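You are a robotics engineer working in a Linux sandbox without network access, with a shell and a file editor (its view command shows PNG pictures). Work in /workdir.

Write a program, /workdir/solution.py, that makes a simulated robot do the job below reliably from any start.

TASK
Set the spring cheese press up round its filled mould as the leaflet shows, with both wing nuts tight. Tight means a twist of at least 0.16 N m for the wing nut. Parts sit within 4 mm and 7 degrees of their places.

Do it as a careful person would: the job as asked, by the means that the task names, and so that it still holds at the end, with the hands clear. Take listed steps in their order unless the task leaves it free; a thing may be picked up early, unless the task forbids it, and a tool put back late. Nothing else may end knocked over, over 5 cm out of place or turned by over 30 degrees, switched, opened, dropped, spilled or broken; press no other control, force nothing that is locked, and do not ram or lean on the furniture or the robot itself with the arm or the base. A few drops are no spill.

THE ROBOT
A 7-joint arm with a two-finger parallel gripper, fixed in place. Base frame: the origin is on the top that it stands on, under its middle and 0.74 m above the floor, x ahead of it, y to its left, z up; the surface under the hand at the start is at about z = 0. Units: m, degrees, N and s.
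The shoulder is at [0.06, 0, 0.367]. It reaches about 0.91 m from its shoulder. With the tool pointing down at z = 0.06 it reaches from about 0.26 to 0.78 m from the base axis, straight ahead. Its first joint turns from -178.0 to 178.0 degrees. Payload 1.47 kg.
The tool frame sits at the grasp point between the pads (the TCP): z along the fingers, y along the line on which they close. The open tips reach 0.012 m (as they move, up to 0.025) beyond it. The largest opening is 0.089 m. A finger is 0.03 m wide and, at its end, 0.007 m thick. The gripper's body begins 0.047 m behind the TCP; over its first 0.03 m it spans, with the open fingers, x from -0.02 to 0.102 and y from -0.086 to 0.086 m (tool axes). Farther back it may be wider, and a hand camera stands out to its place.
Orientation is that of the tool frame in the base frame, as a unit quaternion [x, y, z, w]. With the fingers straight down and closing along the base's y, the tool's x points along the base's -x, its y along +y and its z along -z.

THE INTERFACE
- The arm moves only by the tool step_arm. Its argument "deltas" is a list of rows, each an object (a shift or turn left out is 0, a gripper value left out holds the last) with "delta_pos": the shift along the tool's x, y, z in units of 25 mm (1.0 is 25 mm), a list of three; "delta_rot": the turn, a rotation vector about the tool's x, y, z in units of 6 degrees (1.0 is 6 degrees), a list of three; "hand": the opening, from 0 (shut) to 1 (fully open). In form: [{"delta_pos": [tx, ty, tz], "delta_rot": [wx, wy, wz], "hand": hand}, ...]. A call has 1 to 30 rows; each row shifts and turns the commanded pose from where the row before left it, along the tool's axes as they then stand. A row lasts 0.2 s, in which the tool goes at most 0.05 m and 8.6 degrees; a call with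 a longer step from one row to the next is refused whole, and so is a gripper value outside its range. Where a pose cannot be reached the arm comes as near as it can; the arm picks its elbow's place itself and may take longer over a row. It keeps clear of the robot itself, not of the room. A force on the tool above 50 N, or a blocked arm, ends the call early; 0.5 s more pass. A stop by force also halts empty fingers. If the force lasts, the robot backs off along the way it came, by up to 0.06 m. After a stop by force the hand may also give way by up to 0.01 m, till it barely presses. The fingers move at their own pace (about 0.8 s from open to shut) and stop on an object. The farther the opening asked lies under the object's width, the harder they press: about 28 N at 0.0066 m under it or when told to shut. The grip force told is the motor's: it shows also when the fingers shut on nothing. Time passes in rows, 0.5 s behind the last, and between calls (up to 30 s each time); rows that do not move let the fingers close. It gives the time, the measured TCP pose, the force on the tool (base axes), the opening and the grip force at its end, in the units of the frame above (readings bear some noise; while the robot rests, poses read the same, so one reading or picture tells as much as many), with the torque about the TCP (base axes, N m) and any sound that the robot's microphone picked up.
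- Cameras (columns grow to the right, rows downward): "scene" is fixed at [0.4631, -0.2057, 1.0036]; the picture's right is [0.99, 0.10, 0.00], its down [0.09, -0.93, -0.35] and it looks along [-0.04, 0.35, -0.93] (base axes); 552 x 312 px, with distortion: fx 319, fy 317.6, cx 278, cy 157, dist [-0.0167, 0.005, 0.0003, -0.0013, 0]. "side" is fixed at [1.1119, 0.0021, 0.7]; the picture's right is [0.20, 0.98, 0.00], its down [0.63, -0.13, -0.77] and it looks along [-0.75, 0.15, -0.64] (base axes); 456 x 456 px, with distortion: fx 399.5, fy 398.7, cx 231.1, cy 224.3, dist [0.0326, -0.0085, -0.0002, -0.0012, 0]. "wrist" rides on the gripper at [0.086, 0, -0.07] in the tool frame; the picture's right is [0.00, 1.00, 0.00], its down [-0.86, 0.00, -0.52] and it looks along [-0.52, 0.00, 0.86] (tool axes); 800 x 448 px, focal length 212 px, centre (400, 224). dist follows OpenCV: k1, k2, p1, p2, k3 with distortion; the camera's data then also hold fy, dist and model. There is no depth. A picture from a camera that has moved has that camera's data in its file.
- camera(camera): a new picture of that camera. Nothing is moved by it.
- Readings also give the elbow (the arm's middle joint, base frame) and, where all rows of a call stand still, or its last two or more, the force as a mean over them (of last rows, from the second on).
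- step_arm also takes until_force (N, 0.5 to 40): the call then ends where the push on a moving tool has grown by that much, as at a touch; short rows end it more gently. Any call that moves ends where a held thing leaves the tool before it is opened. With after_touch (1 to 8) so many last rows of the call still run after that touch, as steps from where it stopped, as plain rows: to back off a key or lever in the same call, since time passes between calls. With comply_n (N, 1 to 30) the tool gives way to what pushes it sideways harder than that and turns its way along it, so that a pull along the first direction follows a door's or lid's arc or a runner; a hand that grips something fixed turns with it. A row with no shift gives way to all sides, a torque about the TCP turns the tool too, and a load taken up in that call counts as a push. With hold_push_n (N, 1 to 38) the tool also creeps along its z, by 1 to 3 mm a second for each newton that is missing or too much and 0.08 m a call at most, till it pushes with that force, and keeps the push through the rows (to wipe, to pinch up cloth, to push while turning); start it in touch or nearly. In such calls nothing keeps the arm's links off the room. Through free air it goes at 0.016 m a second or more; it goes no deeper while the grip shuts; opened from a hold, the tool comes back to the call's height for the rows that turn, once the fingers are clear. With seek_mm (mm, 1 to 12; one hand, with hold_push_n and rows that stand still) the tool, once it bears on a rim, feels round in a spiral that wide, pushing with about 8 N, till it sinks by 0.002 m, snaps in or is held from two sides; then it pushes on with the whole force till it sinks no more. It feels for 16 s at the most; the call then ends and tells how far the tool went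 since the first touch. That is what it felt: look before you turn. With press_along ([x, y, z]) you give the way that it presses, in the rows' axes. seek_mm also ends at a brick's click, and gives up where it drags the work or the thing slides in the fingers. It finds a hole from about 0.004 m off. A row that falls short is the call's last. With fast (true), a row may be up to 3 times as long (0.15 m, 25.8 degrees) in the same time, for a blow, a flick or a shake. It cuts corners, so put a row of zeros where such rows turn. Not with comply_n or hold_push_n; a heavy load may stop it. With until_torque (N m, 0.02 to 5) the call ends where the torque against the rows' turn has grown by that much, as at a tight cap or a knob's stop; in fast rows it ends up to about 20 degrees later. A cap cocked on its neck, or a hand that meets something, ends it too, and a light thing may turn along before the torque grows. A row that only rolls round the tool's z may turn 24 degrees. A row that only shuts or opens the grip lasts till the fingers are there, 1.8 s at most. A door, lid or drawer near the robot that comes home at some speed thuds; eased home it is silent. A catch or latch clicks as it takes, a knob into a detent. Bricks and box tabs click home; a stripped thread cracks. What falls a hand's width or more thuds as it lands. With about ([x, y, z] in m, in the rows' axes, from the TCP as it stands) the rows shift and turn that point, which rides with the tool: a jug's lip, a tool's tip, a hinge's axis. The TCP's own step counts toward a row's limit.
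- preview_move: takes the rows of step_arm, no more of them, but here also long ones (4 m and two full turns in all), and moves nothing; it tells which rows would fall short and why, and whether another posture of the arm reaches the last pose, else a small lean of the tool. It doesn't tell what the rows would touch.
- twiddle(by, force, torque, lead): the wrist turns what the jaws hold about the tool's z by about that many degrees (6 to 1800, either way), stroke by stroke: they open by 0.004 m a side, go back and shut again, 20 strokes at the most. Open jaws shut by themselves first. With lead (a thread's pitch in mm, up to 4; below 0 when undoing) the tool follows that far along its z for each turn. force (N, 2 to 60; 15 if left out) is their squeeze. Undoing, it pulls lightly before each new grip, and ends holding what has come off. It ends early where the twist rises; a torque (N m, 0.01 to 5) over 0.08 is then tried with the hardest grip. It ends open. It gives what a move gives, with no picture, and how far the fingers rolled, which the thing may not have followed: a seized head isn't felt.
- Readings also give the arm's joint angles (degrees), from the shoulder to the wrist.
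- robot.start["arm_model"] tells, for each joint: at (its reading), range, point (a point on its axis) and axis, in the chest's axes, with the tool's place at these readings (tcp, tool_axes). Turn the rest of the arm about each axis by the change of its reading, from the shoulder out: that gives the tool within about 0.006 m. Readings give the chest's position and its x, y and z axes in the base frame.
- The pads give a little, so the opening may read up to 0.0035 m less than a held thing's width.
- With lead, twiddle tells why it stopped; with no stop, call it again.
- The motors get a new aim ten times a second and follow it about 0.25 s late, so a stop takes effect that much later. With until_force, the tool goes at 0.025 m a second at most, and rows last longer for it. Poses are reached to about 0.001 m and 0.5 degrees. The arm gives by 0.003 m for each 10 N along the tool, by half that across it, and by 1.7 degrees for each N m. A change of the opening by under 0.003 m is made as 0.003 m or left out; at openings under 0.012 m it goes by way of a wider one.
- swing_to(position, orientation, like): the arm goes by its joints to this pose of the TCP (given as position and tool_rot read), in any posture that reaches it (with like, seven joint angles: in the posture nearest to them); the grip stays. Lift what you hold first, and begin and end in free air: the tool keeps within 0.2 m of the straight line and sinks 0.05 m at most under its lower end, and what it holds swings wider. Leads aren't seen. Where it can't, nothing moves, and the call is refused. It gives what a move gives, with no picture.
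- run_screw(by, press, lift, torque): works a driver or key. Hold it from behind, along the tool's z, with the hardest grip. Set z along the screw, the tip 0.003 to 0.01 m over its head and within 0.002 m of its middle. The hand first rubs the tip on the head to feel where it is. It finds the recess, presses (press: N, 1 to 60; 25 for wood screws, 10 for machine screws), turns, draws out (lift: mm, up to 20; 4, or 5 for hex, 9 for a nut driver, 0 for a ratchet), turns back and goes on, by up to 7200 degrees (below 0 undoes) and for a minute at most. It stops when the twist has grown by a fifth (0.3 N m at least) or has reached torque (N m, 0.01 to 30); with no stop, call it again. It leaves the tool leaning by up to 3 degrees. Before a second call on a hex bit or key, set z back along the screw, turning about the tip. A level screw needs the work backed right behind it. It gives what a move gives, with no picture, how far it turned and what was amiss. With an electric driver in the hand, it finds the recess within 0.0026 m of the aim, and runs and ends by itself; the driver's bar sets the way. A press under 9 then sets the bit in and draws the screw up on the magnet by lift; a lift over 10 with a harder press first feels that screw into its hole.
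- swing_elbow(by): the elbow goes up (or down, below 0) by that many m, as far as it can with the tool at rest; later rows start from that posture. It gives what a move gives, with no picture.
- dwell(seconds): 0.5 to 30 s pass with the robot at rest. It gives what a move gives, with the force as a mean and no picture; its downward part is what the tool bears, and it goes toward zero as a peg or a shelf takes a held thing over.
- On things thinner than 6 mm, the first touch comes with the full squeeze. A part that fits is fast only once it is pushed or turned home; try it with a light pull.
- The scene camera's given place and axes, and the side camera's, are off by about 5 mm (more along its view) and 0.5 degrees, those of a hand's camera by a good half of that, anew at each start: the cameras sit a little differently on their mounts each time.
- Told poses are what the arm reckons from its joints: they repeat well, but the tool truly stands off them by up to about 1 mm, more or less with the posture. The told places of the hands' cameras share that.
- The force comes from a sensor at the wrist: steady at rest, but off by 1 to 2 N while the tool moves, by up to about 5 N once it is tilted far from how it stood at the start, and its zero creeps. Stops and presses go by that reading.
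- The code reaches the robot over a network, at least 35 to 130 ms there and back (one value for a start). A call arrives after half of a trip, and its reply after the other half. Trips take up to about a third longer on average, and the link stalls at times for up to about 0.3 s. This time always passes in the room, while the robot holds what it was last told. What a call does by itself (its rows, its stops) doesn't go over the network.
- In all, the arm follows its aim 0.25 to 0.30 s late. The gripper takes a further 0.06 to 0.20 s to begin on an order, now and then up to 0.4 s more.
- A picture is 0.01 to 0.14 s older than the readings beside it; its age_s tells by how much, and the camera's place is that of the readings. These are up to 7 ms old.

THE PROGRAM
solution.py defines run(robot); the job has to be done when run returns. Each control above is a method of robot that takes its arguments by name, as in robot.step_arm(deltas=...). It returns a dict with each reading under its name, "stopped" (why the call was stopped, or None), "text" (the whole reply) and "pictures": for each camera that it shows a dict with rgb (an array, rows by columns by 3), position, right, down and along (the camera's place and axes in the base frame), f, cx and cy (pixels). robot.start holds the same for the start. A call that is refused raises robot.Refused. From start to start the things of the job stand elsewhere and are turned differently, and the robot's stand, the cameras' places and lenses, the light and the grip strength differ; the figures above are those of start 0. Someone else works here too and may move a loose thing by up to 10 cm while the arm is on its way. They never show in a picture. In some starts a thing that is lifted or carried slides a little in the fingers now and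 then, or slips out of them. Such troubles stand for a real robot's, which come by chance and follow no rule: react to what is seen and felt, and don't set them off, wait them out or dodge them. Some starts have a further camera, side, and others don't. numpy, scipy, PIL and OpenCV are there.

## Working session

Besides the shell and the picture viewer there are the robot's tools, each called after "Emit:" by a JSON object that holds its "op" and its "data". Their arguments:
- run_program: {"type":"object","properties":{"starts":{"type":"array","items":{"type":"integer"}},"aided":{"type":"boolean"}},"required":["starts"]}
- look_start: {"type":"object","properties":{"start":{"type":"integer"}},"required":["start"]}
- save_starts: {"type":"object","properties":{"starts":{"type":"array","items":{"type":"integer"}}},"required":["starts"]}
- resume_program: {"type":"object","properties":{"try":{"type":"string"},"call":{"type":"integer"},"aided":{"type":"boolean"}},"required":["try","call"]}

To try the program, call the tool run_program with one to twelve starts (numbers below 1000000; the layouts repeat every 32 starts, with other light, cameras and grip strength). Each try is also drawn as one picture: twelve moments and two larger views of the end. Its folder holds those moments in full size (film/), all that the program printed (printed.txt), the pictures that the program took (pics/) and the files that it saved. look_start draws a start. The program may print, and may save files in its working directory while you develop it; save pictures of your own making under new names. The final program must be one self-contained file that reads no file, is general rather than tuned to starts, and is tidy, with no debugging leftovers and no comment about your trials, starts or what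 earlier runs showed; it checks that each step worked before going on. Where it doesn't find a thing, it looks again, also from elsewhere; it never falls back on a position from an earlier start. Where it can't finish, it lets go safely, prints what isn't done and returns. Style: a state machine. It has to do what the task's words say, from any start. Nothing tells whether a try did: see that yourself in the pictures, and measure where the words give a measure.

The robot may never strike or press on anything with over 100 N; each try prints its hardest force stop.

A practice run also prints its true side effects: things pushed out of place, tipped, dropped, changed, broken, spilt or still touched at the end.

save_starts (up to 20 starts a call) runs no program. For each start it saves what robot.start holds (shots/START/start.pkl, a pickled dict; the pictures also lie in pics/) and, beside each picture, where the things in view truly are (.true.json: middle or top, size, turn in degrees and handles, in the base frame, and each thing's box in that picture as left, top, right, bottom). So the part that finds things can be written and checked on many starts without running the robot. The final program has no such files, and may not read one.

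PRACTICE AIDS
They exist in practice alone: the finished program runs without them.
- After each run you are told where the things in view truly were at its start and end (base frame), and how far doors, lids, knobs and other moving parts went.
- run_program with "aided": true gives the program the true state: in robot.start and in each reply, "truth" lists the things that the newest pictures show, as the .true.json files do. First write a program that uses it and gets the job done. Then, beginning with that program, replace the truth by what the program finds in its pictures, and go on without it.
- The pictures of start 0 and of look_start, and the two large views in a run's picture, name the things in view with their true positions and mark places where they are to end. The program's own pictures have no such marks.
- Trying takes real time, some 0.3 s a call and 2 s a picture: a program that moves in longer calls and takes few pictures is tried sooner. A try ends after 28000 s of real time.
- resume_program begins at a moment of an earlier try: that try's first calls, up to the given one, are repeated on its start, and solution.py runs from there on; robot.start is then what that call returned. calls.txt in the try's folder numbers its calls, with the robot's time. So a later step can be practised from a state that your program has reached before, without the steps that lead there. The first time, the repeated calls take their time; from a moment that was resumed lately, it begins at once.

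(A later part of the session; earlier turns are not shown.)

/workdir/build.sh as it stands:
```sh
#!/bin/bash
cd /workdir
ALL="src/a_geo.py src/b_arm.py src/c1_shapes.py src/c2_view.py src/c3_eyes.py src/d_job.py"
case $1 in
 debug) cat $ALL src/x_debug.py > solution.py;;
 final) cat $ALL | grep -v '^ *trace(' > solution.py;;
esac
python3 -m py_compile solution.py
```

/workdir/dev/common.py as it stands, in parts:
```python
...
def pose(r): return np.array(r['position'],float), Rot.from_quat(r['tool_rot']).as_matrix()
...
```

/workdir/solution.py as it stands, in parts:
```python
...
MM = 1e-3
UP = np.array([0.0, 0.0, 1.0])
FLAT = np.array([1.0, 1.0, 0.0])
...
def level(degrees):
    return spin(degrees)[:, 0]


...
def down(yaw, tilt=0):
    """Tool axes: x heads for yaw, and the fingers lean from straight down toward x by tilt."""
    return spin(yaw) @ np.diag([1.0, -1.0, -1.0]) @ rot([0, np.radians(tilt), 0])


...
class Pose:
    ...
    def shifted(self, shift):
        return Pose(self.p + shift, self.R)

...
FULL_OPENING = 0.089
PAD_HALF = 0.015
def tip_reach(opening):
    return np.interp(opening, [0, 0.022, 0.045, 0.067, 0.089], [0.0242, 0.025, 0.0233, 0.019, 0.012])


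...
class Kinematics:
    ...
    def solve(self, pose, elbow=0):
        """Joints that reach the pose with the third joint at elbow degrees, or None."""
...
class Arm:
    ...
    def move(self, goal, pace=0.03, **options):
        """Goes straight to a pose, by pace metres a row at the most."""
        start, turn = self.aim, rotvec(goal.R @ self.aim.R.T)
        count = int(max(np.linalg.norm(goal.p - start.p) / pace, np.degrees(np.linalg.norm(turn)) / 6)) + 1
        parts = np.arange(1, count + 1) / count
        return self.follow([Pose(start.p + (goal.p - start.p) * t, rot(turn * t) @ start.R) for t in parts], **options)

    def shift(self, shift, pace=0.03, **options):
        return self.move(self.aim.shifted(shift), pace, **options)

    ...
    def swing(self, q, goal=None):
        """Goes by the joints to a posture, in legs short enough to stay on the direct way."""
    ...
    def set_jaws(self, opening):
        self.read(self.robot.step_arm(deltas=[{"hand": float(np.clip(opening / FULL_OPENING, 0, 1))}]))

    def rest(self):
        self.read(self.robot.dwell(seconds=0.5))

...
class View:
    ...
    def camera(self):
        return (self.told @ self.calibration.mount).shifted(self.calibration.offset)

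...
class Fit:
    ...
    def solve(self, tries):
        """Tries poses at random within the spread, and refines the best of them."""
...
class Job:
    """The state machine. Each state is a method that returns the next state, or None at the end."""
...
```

Emit:
{"op": "run_program", "data": {"starts": [1000,1001,1002,1003,1004,1005,1006,1007,1008,1009,1010,1011]}}

```text
start 1000: the program ran to its end; ended at 785 s after 458 calls; force stops 0; side effects: none; picture: runs/035_start1000/film.png
truly, at the start (base frame, m): press base middle [0.397, 0.249, 0.096], turned -8.0 degrees; drip dish middle [0.191, 0.115, 0.01], turned 13.0 degrees; filled cheese mould middle [0.192, 0.309, 0.036], turned 136.0 degrees; cheese follower middle [0.718, 0.278, 0.022], turned 123.0 degrees; cross bar middle [0.444, 0.035, 0.009], turned -132.0 degrees; press spring middle [0.357, 0.364, 0.014], turned 178.0 degrees; thrust collar middle [0.305, 0.089, 0.005], turned -47.0 degrees; press spring middle [0.578, 0.116, 0.014], turned -2.0 degrees; thrust collar middle [0.588, 0.27, 0.005], turned 124.0 degrees; wing nut middle [0.617, 0.217, 0.008], turned -154.0 degrees; wing nut middle [0.665, 0.117, 0.008], turned -155.0 degrees; cheese press leaflet middle [0.394, 0.514, 0.133], turned 3.0 degrees
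truly, at the end (base frame, m): press base middle [0.397, 0.248, 0.096], turned -8.0 degrees; drip dish middle [0.397, 0.248, 0.042], turned -44.0 degrees; filled cheese mould middle [0.397, 0.249, 0.071], turned 38.0 degrees; cheese follower middle [0.397, 0.249, 0.103], turned 55.0 degrees; cross bar middle [0.397, 0.249, 0.134], turned 172.0 degrees; press spring middle [0.484, 0.236, 0.157], turned -166.0 degrees; thrust collar middle [0.309, 0.26, 0.175], turned 13.0 degrees; press spring middle [0.309, 0.26, 0.157], turned 80.0 degrees; thrust collar middle [0.484, 0.235, 0.175], turned -122.0 degrees; wing nut middle [0.484, 0.236, 0.191], turned 91.0 degrees; wing nut middle [0.309, 0.26, 0.191], turned 91.0 degrees; cheese press leaflet middle [0.394, 0.514, 0.133], turned 3.0 degrees
The press is set up, and both wing nuts are tight.

start 1001: the program ran to its end; ended at 792 s after 465 calls; force stops 0; side effects: none; picture: runs/035_start1001/film.png
truly, at the start (base frame, m): press base middle [0.338, -0.095, 0.096], turned -39.0 degrees; drip dish middle [0.094, -0.185, 0.01], turned -47.0 degrees; filled cheese mould middle [0.209, 0.064, 0.036], turned -156.0 degrees; cheese follower middle [0.648, -0.26, 0.022], turned 130.0 degrees; cross bar middle [0.125, -0.306, 0.009], turned -134.0 degrees; press spring middle [0.484, -0.247, 0.014], turned -160.0 degrees; thrust collar middle [0.218, -0.352, 0.005], turned -166.0 degrees; press spring middle [0.503, -0.177, 0.014], turned -17.0 degrees; thrust collar middle [0.401, -0.251, 0.005], turned 79.0 degrees; wing nut middle [0.421, -0.379, 0.008], turned 30.0 degrees; wing nut middle [0.438, -0.29, 0.008], turned -33.0 degrees; cheese press leaflet middle [0.514, 0.075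, 0.133], turned -45.0 degrees
truly, at the end (base frame, m): press base middle [0.339, -0.093, 0.096], turned -39.0 degrees; drip dish middle [0.339, -0.093, 0.042], turned -13.0 degrees; filled cheese mould middle [0.339, -0.094, 0.071], turned 179.0 degrees; cheese follower middle [0.339, -0.094, 0.103], turned 165.0 degrees; cross bar middle [0.34, -0.093, 0.134], turned -39.0 degrees; press spring middle [0.407, -0.149, 0.157], turned -109.0 degrees; thrust collar middle [0.407, -0.149, 0.176], turned -57.0 degrees; press spring middle [0.27, -0.038, 0.157], turned 3.0 degrees; thrust collar middle [0.271, -0.037, 0.175], turned 174.0 degrees; wing nut middle [0.271, -0.037, 0.191], turned 61.0 degrees; wing nut middle [0.407, -0.149, 0.191], turned 62.0 degrees; cheese press leaflet middle [0.514, 0.075, 0.133], turned -45.0 degrees
The press is set up, and both wing nuts are tight.

start 1002: the program ran to its end; ended at 761 s after 440 calls; force stops 0; side effects: none; picture: runs/035_start1002/film.png
truly, at the start (base frame, m): press base middle [0.387, 0.227, 0.096], turned -2.0 degrees; drip dish middle [0.2, 0.046, 0.01], turned 8.0 degrees; filled cheese mould middle [0.181, 0.286, 0.036], turned 104.0 degrees; cheese follower middle [0.624, 0.209, 0.022], turned 173.0 degrees; cross bar middle [0.48, 0.016, 0.009], turned 165.0 degrees; press spring middle [0.672, 0.018, 0.014], turned -60.0 degrees; thrust collar middle [0.712, 0.217, 0.005], turned 37.0 degrees; press spring middle [0.445, 0.347, 0.014], turned -13.0 degrees; thrust collar middle [0.653, 0.074, 0.005], turned -38.0 degrees; wing nut middle [0.569, 0.322, 0.008], turned 96.0 degrees; wing nut middle [0.586, -0.068, 0.008], turned 90.0 degrees
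truly, at the end (base frame, m): press base middle [0.388, 0.228, 0.096], turned -2.0 degrees; drip dish middle [0.388, 0.227, 0.042], turned -13.0 degrees; filled cheese mould middle [0.388, 0.228, 0.071], turned 12.0 degrees; cheese follower middle [0.388, 0.229, 0.103], turned -129.0 degrees; cross bar middle [0.389, 0.229, 0.134], turned 178.0 degrees; press spring middle [0.3, 0.231, 0.157], turned 21.0 degrees; thrust collar middle [0.476, 0.225, 0.175], turned 110.0 degrees; press spring middle [0.476, 0.226, 0.157], turned 19.0 degrees; thrust collar middle [0.3, 0.231, 0.176], turned 50.0 degrees; wing nut middle [0.476, 0.225, 0.191], turned -84.0 degrees; wing nut middle [0.3, 0.231, 0.191], turned 96.0 degrees; cheese press leaflet middle [0.337, 0.5, 0.133], turned 5.0 degrees
The press is set up, and both wing nuts are tight.

start 1003: the program ran to its end; ended at 878 s after 506 calls; force stops 0; side effects: none; picture: runs/035_start1003/film.png
truly, at the start (base frame, m): press base middle [0.469, -0.176, 0.096], turned -42.0 degrees; drip dish middle [0.214, -0.113, 0.01], turned -78.0 degrees; filled cheese mould middle [0.375, 0.075, 0.036], turned -41.0 degrees; cheese follower middle [0.676, -0.34, 0.022], turned -156.0 degrees; cross bar middle [0.416, -0.471, 0.009], turned 143.0 degrees; press spring middle [0.339, -0.243, 0.014], turned -88.0 degrees; thrust collar middle [0.627, -0.429, 0.005], turned -12.0 degrees; press spring middle [0.451, -0.015, 0.014], turned 41.0 degrees; thrust collar middle [0.64, -0.174, 0.005], turned 113.0 degrees; wing nut middle [0.389, -0.288, 0.008], turned -24.0 degrees; wing nut middle [0.74, -0.243, 0.008], turned 49.0 degrees; cheese press leaflet middle [0.642, 0.063, 0.133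], turned -46.0 degrees
truly, at the end (base frame, m): press base middle [0.468, -0.176, 0.096], turned -43.0 degrees; drip dish middle [0.469, -0.177, 0.042], turned -95.0 degrees; filled cheese mould middle [0.468, -0.176, 0.071], turned -129.0 degrees; cheese follower middle [0.468, -0.175, 0.103], turned 146.0 degrees; cross bar middle [0.469, -0.176, 0.134], turned 137.0 degrees; press spring middle [0.403, -0.117, 0.157], turned -12.0 degrees; thrust collar middle [0.403, -0.117, 0.176], turned 70.0 degrees; press spring middle [0.532, -0.236, 0.157], turned 25.0 degrees; thrust collar middle [0.532, -0.236, 0.175], turned 160.0 degrees; wing nut middle [0.403, -0.116, 0.191], turned -122.0 degrees; wing nut middle [0.533, -0.236, 0.191], turned -119.0 degrees; cheese press leaflet middle [0.642, 0.063, 0.133], turned -46.0 degrees
pick: the wing nut is not where it was
The press is set up, and both wing nuts are tight.

start 1004: the program ran to its end; ended at 889 s after 495 calls; force stops 0; side effects: none; picture: runs/035_start1004/film.png
truly, at the start (base frame, m): press base middle [0.207, 0.487, 0.096], turned 72.0 degrees; drip dish middle [0.095, 0.72, 0.01], turned -92.0 degrees; filled cheese mould middle [0.267, 0.738, 0.036], turned 149.0 degrees; cheese follower middle [0.135, 0.278, 0.022], turned 116.0 degrees; cross bar middle [0.066, 0.531, 0.009], turned -88.0 degrees; press spring middle [-0.118, 0.301, 0.014], turned 47.0 degrees; thrust collar middle [0.285, 0.19, 0.005], turned 11.0 degrees; press spring middle [-0.013, 0.393, 0.014], turned 32.0 degrees; thrust collar middle [0.264, 0.275, 0.005], turned 152.0 degrees; wing nut middle [-0.04, 0.451, 0.008], turned 155.0 degrees; wing nut middle [0.0, 0.598, 0.008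], turned -142.0 degrees; cheese press leaflet middle [0.448, 0.557, 0.133], turned -90.0 degrees; enamel whey jug middle [0.478, -0.091, 0.075], turned 110.0 degrees
truly, at the end (base frame, m): press base middle [0.207, 0.487, 0.096], turned 72.0 degrees; drip dish middle [0.207, 0.487, 0.042], turned -51.0 degrees; filled cheese mould middle [0.207, 0.488, 0.071], turned -124.0 degrees; cheese follower middle [0.208, 0.488, 0.103], turned 54.0 degrees; cross bar middle [0.207, 0.488, 0.134], turned -108.0 degrees; press spring middle [0.233, 0.571, 0.157], turned 58.0 degrees; thrust collar middle [0.233, 0.571, 0.175], turned 129.0 degrees; press spring middle [0.181, 0.404, 0.157], turned -106.0 degrees; thrust collar middle [0.18, 0.404, 0.175], turned 74.0 degrees; wing nut middle [0.233, 0.571, 0.191], turned 171.0 degrees; wing nut middle [0.18, 0.403, 0.191], turned 173.0 degrees; cheese press leaflet middle [0.448, 0.557, 0.133], turned -90.0 degrees
pick: the cross bar is not where it was
The press is set up, and both wing nuts are tight.

start 1005: the program ran to its end; ended at 740 s after 437 calls; force stops 0; side effects: none; picture: runs/035_start1005/film.png
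truly, at the start (base frame, m): press base middle [0.444, 0.173, 0.096], turned -96.0 degrees; drip dish middle [0.205, -0.024, 0.01], turned -10.0 degrees; filled cheese mould middle [0.215, 0.218, 0.036], turned 1.0 degrees; cheese follower middle [0.762, 0.18, 0.022], turned -133.0 degrees; cross bar middle [0.344, -0.104, 0.009], turned 89.0 degrees; press spring middle [0.688, -0.045, 0.014], turned -83.0 degrees; thrust collar middle [0.709, 0.047, 0.005], turned -88.0 degrees; press spring middle [0.654, 0.163, 0.014], turned 97.0 degrees; thrust collar middle [0.514, 0.014, 0.005], turned -94.0 degrees; wing nut middle [0.575, 0.049, 0.008], turned 24.0 degrees; wing nut middle [0.531, -0.044, 0.008], turned -59.0 degrees
truly, at the end (base frame, m): press base middle [0.443, 0.173, 0.096], turned -97.0 degrees; drip dish middle [0.444, 0.172, 0.042], turned 77.0 degrees; filled cheese mould middle [0.445, 0.173, 0.071], turned -5.0 degrees; cheese follower middle [0.445, 0.173, 0.103], turned 161.0 degrees; cross bar middle [0.444, 0.172, 0.134], turned -97.0 degrees; press spring middle [0.454, 0.26, 0.157], turned -88.0 degrees; thrust collar middle [0.454, 0.26, 0.176], turned -94.0 degrees; press spring middle [0.434, 0.085, 0.157], turned 74.0 degrees; thrust collar middle [0.434, 0.085, 0.175], turned -40.0 degrees; wing nut middle [0.433, 0.085, 0.191], turned -178.0 degrees; wing nut middle [0.453, 0.26, 0.191], turned -164.0 degrees; cheese press leaflet middle [0.351, 0.418, 0.133], turned 1.0 degrees
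The press is set up, and both wing nuts are tight.

start 1006: the program ran to its end; ended at 970 s after 533 calls; force stops 0; side effects: none; picture: runs/035_start1006/film.png
truly, at the start (base frame, m): press base middle [0.33, 0.292, 0.096], turned 5.0 degrees; drip dish middle [0.094, 0.277, 0.01], turned -5.0 degrees; filled cheese mould middle [0.05, 0.397, 0.036], turned 91.0 degrees; cheese follower middle [0.532, 0.389, 0.022], turned -169.0 degrees; cross bar middle [0.338, 0.166, 0.009], turned 178.0 degrees; press spring middle [0.332, 0.417, 0.014], turned 33.0 degrees; thrust collar middle [0.279, 0.084, 0.005], turned -151.0 degrees; press spring middle [0.448, 0.406, 0.014], turned -165.0 degrees; thrust collar middle [0.574, 0.107, 0.005], turned -165.0 degrees; wing nut middle [0.69, 0.189, 0.008], turned -112.0 degrees; wing nut middle [0.521, 0.208, 0.008], turned 57.0 degrees; cheese press leaflet middle [0.355, 0.569, 0.133], turned 0.0 degrees
truly, at the end (base frame, m): press base middle [0.331, 0.291, 0.096], turned 6.0 degrees; drip dish middle [0.331, 0.291, 0.042], turned -90.0 degrees; filled cheese mould middle [0.33, 0.291, 0.071], turned -4.0 degrees; cheese follower middle [0.33, 0.292, 0.103], turned -105.0 degrees; cross bar middle [0.331, 0.292, 0.134], turned -175.0 degrees; press spring middle [0.242, 0.282, 0.157], turned 73.0 degrees; thrust collar middle [0.243, 0.282, 0.176], turned -70.0 degrees; press spring middle [0.418, 0.299, 0.157], turned -105.0 degrees; thrust collar middle [0.419, 0.299, 0.175], turned -63.0 degrees; wing nut middle [0.243, 0.282, 0.191], turned 102.0 degrees; wing nut middle [0.418, 0.3, 0.191], turned 105.0 degrees; cheese press leaflet middle [0.355, 0.569, 0.133],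 turned 0.0 degrees
carry: the mould has slipped
carry: the held thing left the tool; the commanded pose is now the measured one
pick: the wing nut is not where it was
The press is set up, and both wing nuts are tight.

start 1007: the program ran to its end; ended at 865 s after 497 calls; force stops 0; side effects: none; picture: runs/035_start1007/film.png
truly, at the start (base frame, m): press base middle [0.422, 0.352, 0.096], turned 0.0 degrees; drip dish middle [0.179, 0.167, 0.01], turned -14.0 degrees; filled cheese mould middle [0.214, 0.351, 0.036], turned 61.0 degrees; cheese follower middle [0.606, 0.239, 0.022], turned 78.0 degrees; cross bar middle [0.343, 0.142, 0.009], turned -99.0 degrees; press spring middle [0.586, 0.058, 0.014], turned 101.0 degrees; thrust collar middle [0.449, 0.211, 0.005], turned -72.0 degrees; press spring middle [0.483, 0.109, 0.014], turned 95.0 degrees; thrust collar middle [0.606, 0.131, 0.005], turned 170.0 degrees; wing nut middle [0.501, 0.155, 0.008], turned 164.0 degrees; wing nut middle [0.704, 0.171, 0.008], turned -44.0 degrees
truly, at the end (base frame, m): press base middle [0.422, 0.351, 0.096], turned 0.0 degrees; drip dish middle [0.422, 0.352, 0.042], turned -119.0 degrees; filled cheese mould middle [0.422, 0.352, 0.071], turned 32.0 degrees; cheese follower middle [0.422, 0.352, 0.103], turned 124.0 degrees; cross bar middle [0.422, 0.352, 0.134], turned -180.0 degrees; press spring middle [0.51, 0.352, 0.157], turned -169.0 degrees; thrust collar middle [0.333, 0.352, 0.175], turned -22.0 degrees; press spring middle [0.333, 0.352, 0.157], turned 114.0 degrees; thrust collar middle [0.51, 0.351, 0.175], turned -101.0 degrees; wing nut middle [0.334, 0.351, 0.191], turned 99.0 degrees; wing nut middle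 [0.51, 0.351, 0.191], turned 98.0 degrees; cheese press leaflet middle [0.435, 0.557, 0.133], turned -4.0 degrees
look_round: the leaflet is not in sight
pick: the drip dish is not where it was
The press is set up, and both wing nuts are tight.

start 1008: the program ran to its end; ended at 835 s after 473 calls; force stops 0; side effects: none; picture: runs/035_start1008/film.png
truly, at the start (base frame, m): press base middle [0.3, 0.23, 0.096], turned 0.0 degrees; drip dish middle [0.233, 0.032, 0.01], turned 88.0 degrees; filled cheese mould middle [0.059, 0.32, 0.036], turned 36.0 degrees; cheese follower middle [0.69, 0.184, 0.022], turned 10.0 degrees; cross bar middle [0.48, 0.22, 0.009], turned 98.0 degrees; press spring middle [0.416, -0.001, 0.014], turned -65.0 degrees; thrust collar middle [0.508, 0.038, 0.005], turned -106.0 degrees; press spring middle [0.319, -0.014, 0.014], turned 82.0 degrees; thrust collar middle [0.592, 0.326, 0.005], turned 160.0 degrees; wing nut middle [0.254, 0.36, 0.008], turned -48.0 degrees; wing nut middle [0.611, 0.055, 0.008], turned -102.0 degrees
truly, at the end (base frame, m): press base middle [0.3, 0.229, 0.096], turned 0.0 degrees; drip dish middle [0.3, 0.228, 0.042], turned -168.0 degrees; filled cheese mould middle [0.3, 0.23, 0.071], turned -29.0 degrees; cheese follower middle [0.3, 0.23, 0.103], turned 40.0 degrees; cross bar middle [0.3, 0.23, 0.134], turned 0.0 degrees; press spring middle [0.212, 0.229, 0.157], turned 22.0 degrees; thrust collar middle [0.388, 0.229, 0.175], turned -18.0 degrees; press spring middle [0.387, 0.23, 0.157], turned 172.0 degrees; thrust collar middle [0.211, 0.229, 0.175], turned -139.0 degrees; wing nut middle [0.212, 0.229, 0.191], turned -83.0 degrees; wing nut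 middle [0.388, 0.23, 0.191], turned 91.0 degrees; cheese press leaflet middle [0.338, 0.514, 0.133], turned 3.0 degrees
pick: the mould is not where it was
The press is set up, and both wing nuts are tight.

start 1009: the program ran to its end; ended at 778 s after 464 calls; force stops 0; side effects: none; picture: runs/035_start1009/film.png
truly, at the start (base frame, m): press base middle [0.519, 0.301, 0.096], turned -4.0 degrees; drip dish middle [0.254, 0.17, 0.01], turned -35.0 degrees; filled cheese mould middle [0.192, 0.364, 0.036], turned -80.0 degrees; cheese follower middle [0.758, 0.301, 0.022], turned -167.0 degrees; cross bar middle [0.456, 0.148, 0.009], turned -2.0 degrees; press spring middle [0.637, 0.135, 0.014], turned 25.0 degrees; thrust collar middle [0.707, 0.201, 0.005], turned 108.0 degrees; press spring middle [0.859, 0.22, 0.014], turned -111.0 degrees; thrust collar middle [0.685, 0.113, 0.005], turned -103.0 degrees; wing nut middle [0.589, 0.058, 0.008], turned -58.0 degrees; wing nut middle [0.457, 0.045, 0.008], turned -169.0 degrees
truly, at the end (base frame, m): press base middle [0.519, 0.3, 0.096], turned -4.0 degrees; drip dish middle [0.519, 0.301, 0.042], turned -67.0 degrees; filled cheese mould middle [0.519, 0.301, 0.071], turned -115.0 degrees; cheese follower middle [0.52, 0.301, 0.103], turned -112.0 degrees; cross bar middle [0.519, 0.3, 0.134], turned -5.0 degrees; press spring middle [0.432, 0.307, 0.157], turned 108.0 degrees; thrust collar middle [0.607, 0.293, 0.176], turned -163.0 degrees; press spring middle [0.608, 0.293, 0.157], turned -40.0 degrees; thrust collar middle [0.432, 0.306, 0.175], turned -18.0 degrees; wing nut middle [0.432, 0.306, 0.191], turned -86.0 degrees; wing nut middle [0.607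, 0.293, 0.191], turned -88.0 degrees; cheese press leaflet middle [0.542, 0.522, 0.133], turned -1.0 degrees
The press is set up, and both wing nuts are tight.

start 1010: the program ran to its end; ended at 853 s after 465 calls; force stops 0; side effects: none; picture: runs/035_start1010/film.png
truly, at the start (base frame, m): press base middle [0.45, 0.13, 0.096], turned 0.0 degrees; drip dish middle [0.228, 0.049, 0.01], turned 9.0 degrees; filled cheese mould middle [0.153, 0.295, 0.036], turned -34.0 degrees; cheese follower middle [0.74, 0.155, 0.022], turned -27.0 degrees; cross bar middle [0.401, -0.099, 0.009], turned 66.0 degrees; press spring middle [0.598, 0.158, 0.014], turned 145.0 degrees; thrust collar middle [0.493, 0.0, 0.005], turned -127.0 degrees; press spring middle [0.616, 0.11, 0.014], turned -47.0 degrees; thrust collar middle [0.625, 0.23, 0.005], turned -76.0 degrees; wing nut middle [0.771, 0.03, 0.008], turned -59.0 degrees; wing nut middle [0.55, -0.078, 0.008], turned -138.0 degrees; cheese press leaflet middle [0.461, 0.372, 0.133], turned 0.0 degrees
truly, at the end (base frame, m): press base middle [0.45, 0.13, 0.096], turned 0.0 degrees; drip dish middle [0.45, 0.129, 0.042], turned 11.0 degrees; filled cheese mould middle [0.45, 0.13, 0.071], turned -139.0 degrees; cheese follower middle [0.449, 0.13, 0.103], turned 2.0 degrees; cross bar middle [0.45, 0.13, 0.134], turned 0.0 degrees; press spring middle [0.362, 0.13, 0.157], turned -125.0 degrees; thrust collar middle [0.538, 0.13, 0.175], turned -36.0 degrees; press spring middle [0.537, 0.13, 0.157], turned 92.0 degrees; thrust collar middle [0.362, 0.13, 0.175], turned 73.0 degrees; wing nut middle [0.538, 0.13, 0.191], turned -83.0 degrees; wing nut middle [0.362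, 0.13, 0.191], turned -82.0 degrees; cheese press leaflet middle [0.461, 0.372, 0.133], turned 0.0 degrees
pick: the spring is not where it was
The press is set up, and both wing nuts are tight.

start 1011: the program ran to its end; ended at 959 s after 521 calls; force stops 0; side effects: none; picture: runs/035_start1011/film.png
truly, at the start (base frame, m): press base middle [0.262, 0.43, 0.096], turned 65.0 degrees; drip dish middle [0.203, 0.155, 0.01], turned 51.0 degrees; filled cheese mould middle [0.074, 0.32, 0.036], turned -8.0 degrees; cheese follower middle [0.409, 0.699, 0.022], turned -29.0 degrees; cross bar middle [0.437, 0.197, 0.009], turned -38.0 degrees; press spring middle [0.631, 0.337, 0.014], turned 92.0 degrees; thrust collar middle [0.639, 0.39, 0.005], turned 91.0 degrees; press spring middle [0.336, 0.59, 0.014], turned -76.0 degrees; thrust collar middle [0.461, 0.301, 0.005], turned -167.0 degrees; wing nut middle [0.557, 0.603, 0.008], turned 146.0 degrees; wing nut middle [0.506, 0.241, 0.008], turned -83.0 degrees; cheese press leaflet middle [0.121, 0.643, 0.133], turned 45.0 degrees
truly, at the end (base frame, m): press base middle [0.262, 0.429, 0.096], turned 65.0 degrees; drip dish middle [0.263, 0.43, 0.042], turned -36.0 degrees; filled cheese mould middle [0.262, 0.43, 0.071], turned -123.0 degrees; cheese follower middle [0.263, 0.43, 0.103], turned 45.0 degrees; cross bar middle [0.263, 0.429, 0.134], turned 65.0 degrees; press spring middle [0.3, 0.509, 0.157], turned 177.0 degrees; thrust collar middle [0.3, 0.509, 0.176], turned 41.0 degrees; press spring middle [0.225, 0.35, 0.157], turned -117.0 degrees; thrust collar middle [0.225, 0.349, 0.175], turned -10.0 degrees; wing nut middle [0.225, 0.349, 0.191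], turned 157.0 degrees; wing nut middle [0.299, 0.509, 0.191], turned 158.0 degrees; cheese press leaflet middle [0.121, 0.643, 0.133], turned 45.0 degrees
pick: the jaws missed the follower
stand_up: the wing nut is not where it was
The press is set up, and both wing nuts are tight.
```

View /workdir/runs/035_start1006/film.png

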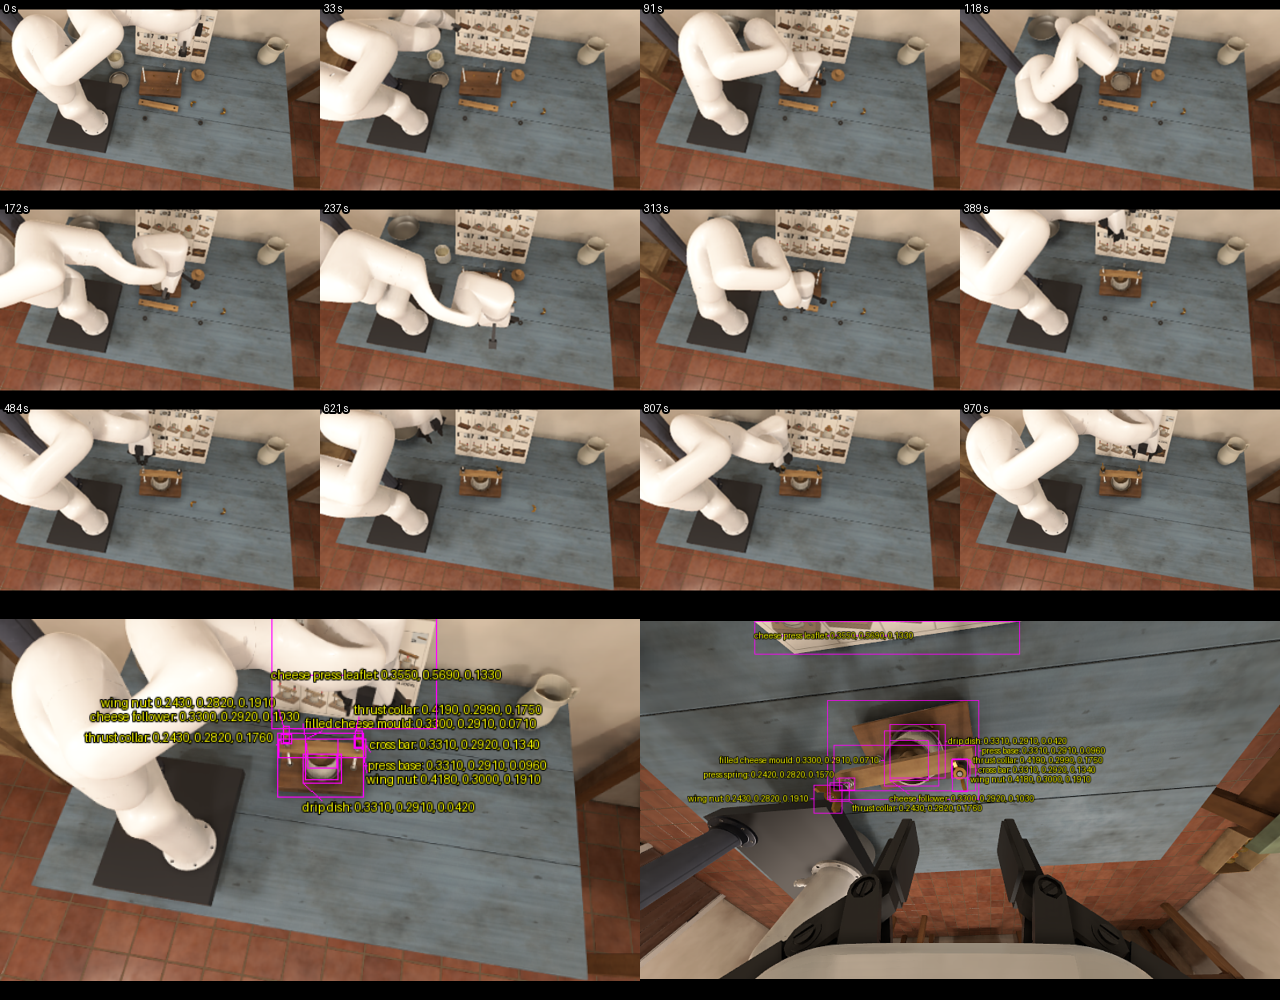

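```bash
cd /workdir && ls runs/035_start1006 runs/035_start1006/film && cat runs/035_start1006/printed.txt && tail -30 runs/035_start1006/calls.txt | cut -c1-220; sed -n '/^def run(robot)/,$p' runs/031_start141/solution.py | tail -60
```

```text
runs/035_start1006:
calls.txt
film
film.png
pics
printed.txt
solution.py

runs/035_start1006/film:
00_0s.png
01_33s.png
02_91s.png
03_118s.png
04_172s.png
05_237s.png
06_313s.png
07_389s.png
08_484s.png
09_621s.png
10_807s.png
11_970s.png
carry: the mould has slipped
carry: the held thing left the tool; the commanded pose is now the measured one
pick: the wing nut is not where it was
The press is set up, and both wing nuts are tight.
504 923.2 s step_arm
505 924.4 s step_arm
506 925.4 s step_arm
507 926.2 s step_arm
508 928.4 s swing_to
509 928.5 s camera
510 930.8 s step_arm
511 932.2 s step_arm
512 936.0 s step_arm
513 937.4 s step_arm
514 939.8 s step_arm
515 941.2 s step_arm
516 945.4 s step_arm
517 947.3 s step_arm
518 949.7 s step_arm
519 951.1 s step_arm
520 954.9 s step_arm
521 956.3 s step_arm
522 958.8 s step_arm
523 960.2 s step_arm
524 961.8 s step_arm
525 962.6 s step_arm
526 963.4 s step_arm
527 964.2 s step_arm
528 965.0 s step_arm
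529 966.4 s step_arm
530 967.4 s step_arm
531 968.4 s dwell
532 969.2 s step_arm
533 970.2 s step_arm
    inner = getattr(Arm, name)
    def outer(self, *a, **k):
        try: return inner(self, *a, **k)
        finally:
            r = self.reply
            trace(f"  {r['time_s']:.1f} {name} p", self.pose.p, "e", np.round((self.pose.p - self.aim.p) * 1e3, 1), np.round(np.degrees(rotvec(self.pose.R @ self.aim.R.T)), 1), "F", self.force, "T", self.torque, "w", self.width, np.round(np.degrees(self.q)).astype(int), (self.stopped or "")[:70], r.get("sound", ""), list(k.items()) or "")
    setattr(Arm, name, outer)
_read = Arm.read
def _read2(self, reply): self.reply = reply; _read(self, reply)
Arm.read = _read2
for _n in ("follow", "swing", "set_jaws", "rest"): _logged(_n)
def _picture(self, tag=""):
    r = self.robot.camera(camera="wrist"); _state["n"] += 1; _state["truth"] = r.get("truth", [])
    if _state["n"] == 1: trace("KEYS", list(r), list(r["pictures"]["wrist"]))
    if _state.get("tag", "").split()[0] not in ("survey", "look_round") or _state.get("prev", "") != _state.get("tag"): _state["old"] = []
    _state["prev"] = _state.get("tag")
    for t in _state["truth"]: _state["old"] = [o for o in _state["old"] if not (o["name"] == t["name"] and apart(o["centre"], t["centre"]) < 0.01)] + [t]
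    pic = dict(r["pictures"]["wrist"]); pic["png"] = cv2.imencode(".png", pic.pop("rgb")[:, :, ::-1])[1]
    _pickle.dump(dict(pic=pic, truth=_state["truth"], width=self.width, tag=tag or _state.get("tag", ""), q=self.q, belief=_belief()), open(f"p{_state['n']:03d}.pkl", "wb"))
    trace("  PIC", _state["n"], tag)
    return r["pictures"]["wrist"]
Arm.picture = _picture
_NAMES = {"base": "press base", "drip dish": "drip dish", "mould": "filled cheese mould", "follower": "cheese follower", "cross bar": "cross bar", "spring": "press spring", "collar": "thrust collar", "wing nut": "wing nut", "leaflet": "cheese press leaflet"}
def true_pose(kind, t):
    c = np.array(t["centre"])
    if kind is BASE or kind is LEAFLET: return Pose(c * FLAT, spin(t["yaw"]))
    R = spin(t["yaw"]) @ rot([np.radians(t["tilt"] if t["tilt"] > 45 else 0), 0, 0])
    return Pose(c - R[:, 2] * kind.height / 2, R)
def true_near(kind, p, truth=None):
    T = [t for t in (truth or _state["truth"]) if t["name"] == _NAMES[kind.name]]
    return min(T, key=lambda t: np.linalg.norm(np.array(t["centre"]) - p)) if T else None
_job_init = Job.__init__
def _job_init2(self, robot): _job_init(self, robot); _state["job"] = self
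Job.__init__ = _job_init2
def _belief():
    j = _state["job"]; w = j.world; P = [w.base, w.leaflet] + w.steps
    return dict(parts=[(p.pose and (p.pose.p, p.pose.R), p.fitted) for p in P], part=P.index(j.part) if j.part else None, hold=j.hold and (j.hold.p, j.hold.R), tool=(j.arm.pose.p, j.arm.pose.R))

def run(robot):
    job = Job(robot); arm = job.arm; kin = arm.kin
    def nut():
        r = robot.camera(camera="wrist"); t = min((t for t in r["truth"] if t["name"] == "wing nut"), key=lambda t: t["centre"][2])
        print("   nut", t["centre"], t["yaw"], t["tilt"], t["foot_top_z"]); return t
    def above(t, z=0.08):
        return Pose(np.array(t["centre"]) * FLAT + UP * z, down(t["yaw"] - 90))
    arm.set_jaws(0.054)
    t = dict(centre=[0.587, -0.001, 0.008], yaw=16); p = above(t, 0.3); arm.swing(kin.solve(p), p); arm.move(above(t))
    t = nut()
    def trial(name, depth, opening, squeeze):
        t = nut(); arm.set_jaws(opening); arm.move(above(t, 0.04))
        arm.move(above(t, 0.018), 1.5 * MM, until_force=3); z = arm.pose.p[2]; print(name, depth, "touch at", round(z, 4), "F", arm.force)
        arm.move(above(t, z - depth)); arm.set_jaws(squeeze); print("   closed", arm.width, arm.pose.p, arm.force, arm.stopped)
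        low = arm.aim; arm.shift(UP * 0.02); robot.dwell(seconds=4); arm.rest(); print("   lifted", arm.width); nut()
        arm.move(low, 2 * MM, until_force=3); arm.set_jaws(0.054); arm.shift(UP * 0.05)
    trial("touch", 0, 0.052, 0.030)
    trial("touch", -0.001, 0.052, 0.030)
    t = nut(); arm.set_jaws(0.024); arm.move(above(t, 0.05)); arm.move(above(t, 0.025 + 0.0095), 1.0 * MM, until_force=3); print("level", arm.pose.p, arm.force, arm.stopped)
    arm.shift(UP * 0.008, MM); arm.shift(UP * 0.04); nut(); robot.dwell(seconds=10); nut()
    trial("touch", 0, 0.052, 0.030)
    nut()
```

```bash
cd /workdir && cat dev/slips.py | head -40; for p in 025 026 027 028 029 030 032 033 034; do echo "== $p"; python3 dev/slips.py $p 2>&1 | cut -c1-200 | head -14; done
```

```text
import sys, glob, re, pickle, numpy as np
N = {"drip dish": "drip dish", "mould": "filled cheese mould", "follower": "cheese follower", "cross bar": "cross bar", "spring": "press spring", "collar": "thrust collar", "wing nut": "wing nut"}
for f in sorted(glob.glob(f"/workdir/runs/{sys.argv[1]}*/log.txt")):
    L = open(f).read().split("\n"); run = f.split("/")[-2]; pic = 0; tag = ""
    for i, l in enumerate(L):
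        if l.startswith("STATE"): tag = l[6:]
        if l.startswith("  PIC"): pic = int(l.split()[1])
        if l.startswith("SETBACK") and ("slipped" in l or "left the tool" in L[i - 1]):
            name = N[tag.split(" ", 1)[1]]; p = re.search(r"p \[([^\]]*)\]", L[i - 1])
            T = lambda n: [t for t in pickle.load(open(f"/workdir/runs/{run}/p{n:03d}.pkl", "rb"))["truth"] if t["name"] == name]
            before = T(pic); after = []
            for n in range(pic + 1, pic + 7):
                try: after += [t for t in T(n) if not any(np.linalg.norm(np.subtract(t["centre"], o["centre"])) < 0.002 for o in before + after)]
                except FileNotFoundError: pass
            print(run, tag, "hand", p and np.array(p[1].split(), float).round(3), "->", [(t["centre"], t["tilt"]) for t in after[:2]])
== 025
025_start132 carry mould hand [0.152 0.276 0.2  ] -> [([0.127, 0.281, 0.036], 0)]
025_start133 carry mould hand [0.324 0.261 0.2  ] -> [([0.324, 0.262, 0.036], 0)]
025_start133 carry follower hand [ 0.624 -0.202  0.14 ] -> [([0.628, -0.198, 0.022], 0)]
025_start133 pick cross bar hand [ 0.431 -0.357  0.055] -> [([0.43, -0.36, 0.009], 0)]
== 026
== 027
== 028
== 029
== 030
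030_start141 carry mould hand [0.216 0.219 0.14 ] -> [([0.224, 0.223, 0.036], 0)]
030_start144 pick drip dish hand [ 0.24  -0.021  0.062] -> [([0.241, 0.025, 0.01], 0)]
030_start144 carry cross bar hand [0.48  0.221 0.062] -> [([0.477, 0.22, 0.009], 0)]
== 032
032_start141 carry drip dish hand [0.33  0.051 0.279] -> [([0.262, 0.12, 0.01], 180)]
032_start152 relocate wing nut hand [0.768 0.15  0.138] -> [([0.757, 0.121, 0.011], 0)]
032_start155 carry mould hand [ 0.479 -0.045  0.337] -> [([0.526, -0.056, 0.036], 0)]
032_start156 stand_up wing nut hand [0.472 0.08  0.36 ] -> [([0.694, -0.063, 0.008], 90)]
== 033
033_start219 carry mould hand [ 0.449 -0.04   0.266] -> [([0.438, -0.04, 0.036], 0)]
033_start219 stand_up wing nut hand [ 0.076 -0.538  0.1  ] -> [([0.043, -0.58, 0.008], 90)]
033_start227 carry follower hand [0.714 0.328 0.142] -> [([0.715, 0.329, 0.022], 0)]
033_start227 carry cross bar hand [0.453 0.082 0.141] -> [([0.392, 0.115, 0.009], 180)]
033_start230 pick cross bar hand [ 0.282 -0.347  0.054] -> []
033_start230 pick cross bar hand [ 0.232 -0.366  0.055] -> [([0.234, -0.369, 0.009], 0)]
== 034
034_start234 carry mould hand [0.182 0.289 0.14 ] -> [([0.171, 0.296, 0.036], 0)]
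034_start235 carry collar hand [ 0.626 -0.427  0.141] -> [([0.598, -0.408, 0.005], 0)]
034_start237 carry mould hand [0.216 0.221 0.14 ] -> [([0.199, 0.237, 0.036], 0)]
034_start242 carry mould hand [0.102 0.285 0.2  ] -> [([0.098, 0.287, 0.036], 0)]
```

```bash
cd /workdir && ./build.sh debug && cat >> solution.py <<'EOF'


def run(robot):
    job = Job(robot); arm = job.arm; kin = arm.kin
    def dish():
        r = robot.camera(camera="wrist"); ts = [t for t in r["truth"] if t["name"] == "drip dish"]
        if ts: print("   dish", ts[0]["centre"], ts[0]["yaw"], ts[0]["tilt"], ts[0]["foot_top_z"])
        return ts[0] if ts else None
    def chord(t, yaw, tilt, half):
        R = down(yaw, tilt); u = level(yaw); c = np.array(t["centre"]) * FLAT
        tips = UP * (0.002 + PAD_HALF * abs(np.sin(np.radians(tilt))))
        # foremost point of the tip edge within the dish's height
        s = min(PAD_HALF, (0.02 - tips[2]) / max(np.sin(np.radians(tilt)), 1e-6))
        tips = tips + c - u * (np.sqrt(0.054 ** 2 - half ** 2) + s * np.cos(np.radians(tilt)))
        return Pose(tips - R[:, 2] * tip_reach(2 * half), R)
    arm.set_jaws(FULL_OPENING)
    t = dict(centre=[0.262, 0.120, 0.01])
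    yaw = 110
    def trial(t, tilt, half, carry=None):
        p = chord(t, yaw, tilt, half); a = p.shifted(UP * 0.12)
        q = kin.solve(a); print("trial", tilt, half, None if q is None else np.degrees(q).round())
        arm.swing(q, a); t = dish() or t; p = chord(t, yaw, tilt, half)
        arm.move(p.shifted(UP * 0.03)); arm.move(p, until_force=5); print("   down", arm.pose.p - p.p, arm.force, arm.stopped); dish()
        arm.set_jaws(0.07); print("   closed", arm.width, arm.force, arm.stopped); dish()
        low = arm.aim; arm.shift(UP * 0.02, 0.005); arm.rest(); print("   lifted", arm.width, arm.force); dish()
        if carry is not None and arm.width > 0.075:
            arm.shift(carry, 0.01); low = low.shifted(carry); print("   carried", arm.width); dish()
        arm.move(low, 2 * MM, until_force=3); arm.set_jaws(FULL_OPENING); arm.shift(UP * 0.12)
        return dish() or t
    t = trial(t, 0, 0.0435, np.array([0.03, -0.12, 0]))
    t = trial(t, 25, 0.0435)
    t = trial(t, 45, 0.0435)
EOF
python3 -m py_compile solution.py
```

```text
(no output)
```

Emit:
{"op": "resume_program", "data": {"try": "032_start141", "call": 37, "aided": true}}

```text
start 141: the program ran to its end; ended at 135 s after 43 calls; force stops 0; side effects: none; picture: runs/036_start141/film.png
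truly, at the start (base frame, m): press base middle [0.444, 0.173, 0.096], turned -96.0 degrees; drip dish middle [0.205, -0.024, 0.01], turned -10.0 degrees; filled cheese mould middle [0.215, 0.218, 0.036], turned 1.0 degrees; cheese follower middle [0.762, 0.18, 0.022], turned -133.0 degrees; cross bar middle [0.344, -0.104, 0.009], turned 89.0 degrees; press spring middle [0.688, -0.045, 0.014], turned -83.0 degrees; thrust collar middle [0.709, 0.047, 0.005], turned -88.0 degrees; press spring middle [0.654, 0.163, 0.014], turned 97.0 degrees; thrust collar middle [0.514, 0.014, 0.005], turned -94.0 degrees; wing nut middle [0.575, 0.049, 0.008], turned 24.0 degrees; wing nut middle [0.531, -0.044, 0.008], turned -59.0 degrees; cheese press leaflet middle [0.351, 0.418, 0.133], turned 1.0 degrees
truly, at the end (base frame, m): press base middle [0.444, 0.173, 0.096], turned -96.0 degrees; drip dish middle [0.261, 0.132, 0.01], turned 22.0 degrees; filled cheese mould middle [0.215, 0.22, 0.036], turned 2.0 degrees; cheese follower middle [0.762, 0.18, 0.022], turned -133.0 degrees; cross bar middle [0.344, -0.104, 0.009], turned 89.0 degrees; press spring middle [0.688, -0.045, 0.014], turned -83.0 degrees; thrust collar middle [0.709, 0.047, 0.005], turned -88.0 degrees; press spring middle [0.654, 0.163, 0.014], turned 97.0 degrees; thrust collar middle [0.514, 0.014, 0.005], turned -94.0 degrees; wing nut middle [0.575, 0.049, 0.008], turned 24.0 degrees; wing nut middle [0.531, -0.044, 0.008], turned -59.0 degrees; cheese press leaflet middle [0.351, 0.418, 0.133], turned 1.0 degrees
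trial 0 0.0435 [ 19. -22.   0. 177.   0.  25. -91.]
   dish [0.262, 0.12, 0.01] 19.0 180 [0.0, 0.02]
   down [ 0.0001 -0.0001 -0.    ] [ 0.1 -0.1  0.1] None
   dish [0.262, 0.12, 0.01] 19.0 180 [0.0, 0.02]
   closed 0.0607 [-1.  -1.1 10.9] stopped in row 1: the held thing left the tool; the commanded pose is now the measured one
   lifted 0.07 [ 0.  -0.1 -0.3]
trial 25 0.0435 [   2.  -15.    0.  170.   38.   40. -141.]
   down [ 0.0005  0.0006 -0.0002] [ 0.1 -0.8 -0.1] None
   closed 0.068 [ 0.9 -1.   1.8] stopped in row 1: the held thing left the tool; the commanded pose is now the measured one
   lifted 0.0703 [ 0.1 -0.7 -0.4]
trial 45 0.0435 [ -12.   -1.    0.  160.   45.   58. -160.]
   down [ 0.0006 -0.0006  0.0005] [ 0.5 -1.9  0. ] None
   closed 0.0703 [-1.1 -3.8  4.2] None
   lifted 0.07 [ 0.4 -1.6 -0.1]
   dish [0.261, 0.132, 0.01] 22.0 180 [0.0, 0.02]
```

```bash
cd /workdir && ./build.sh debug
```

```text
(no output)
```

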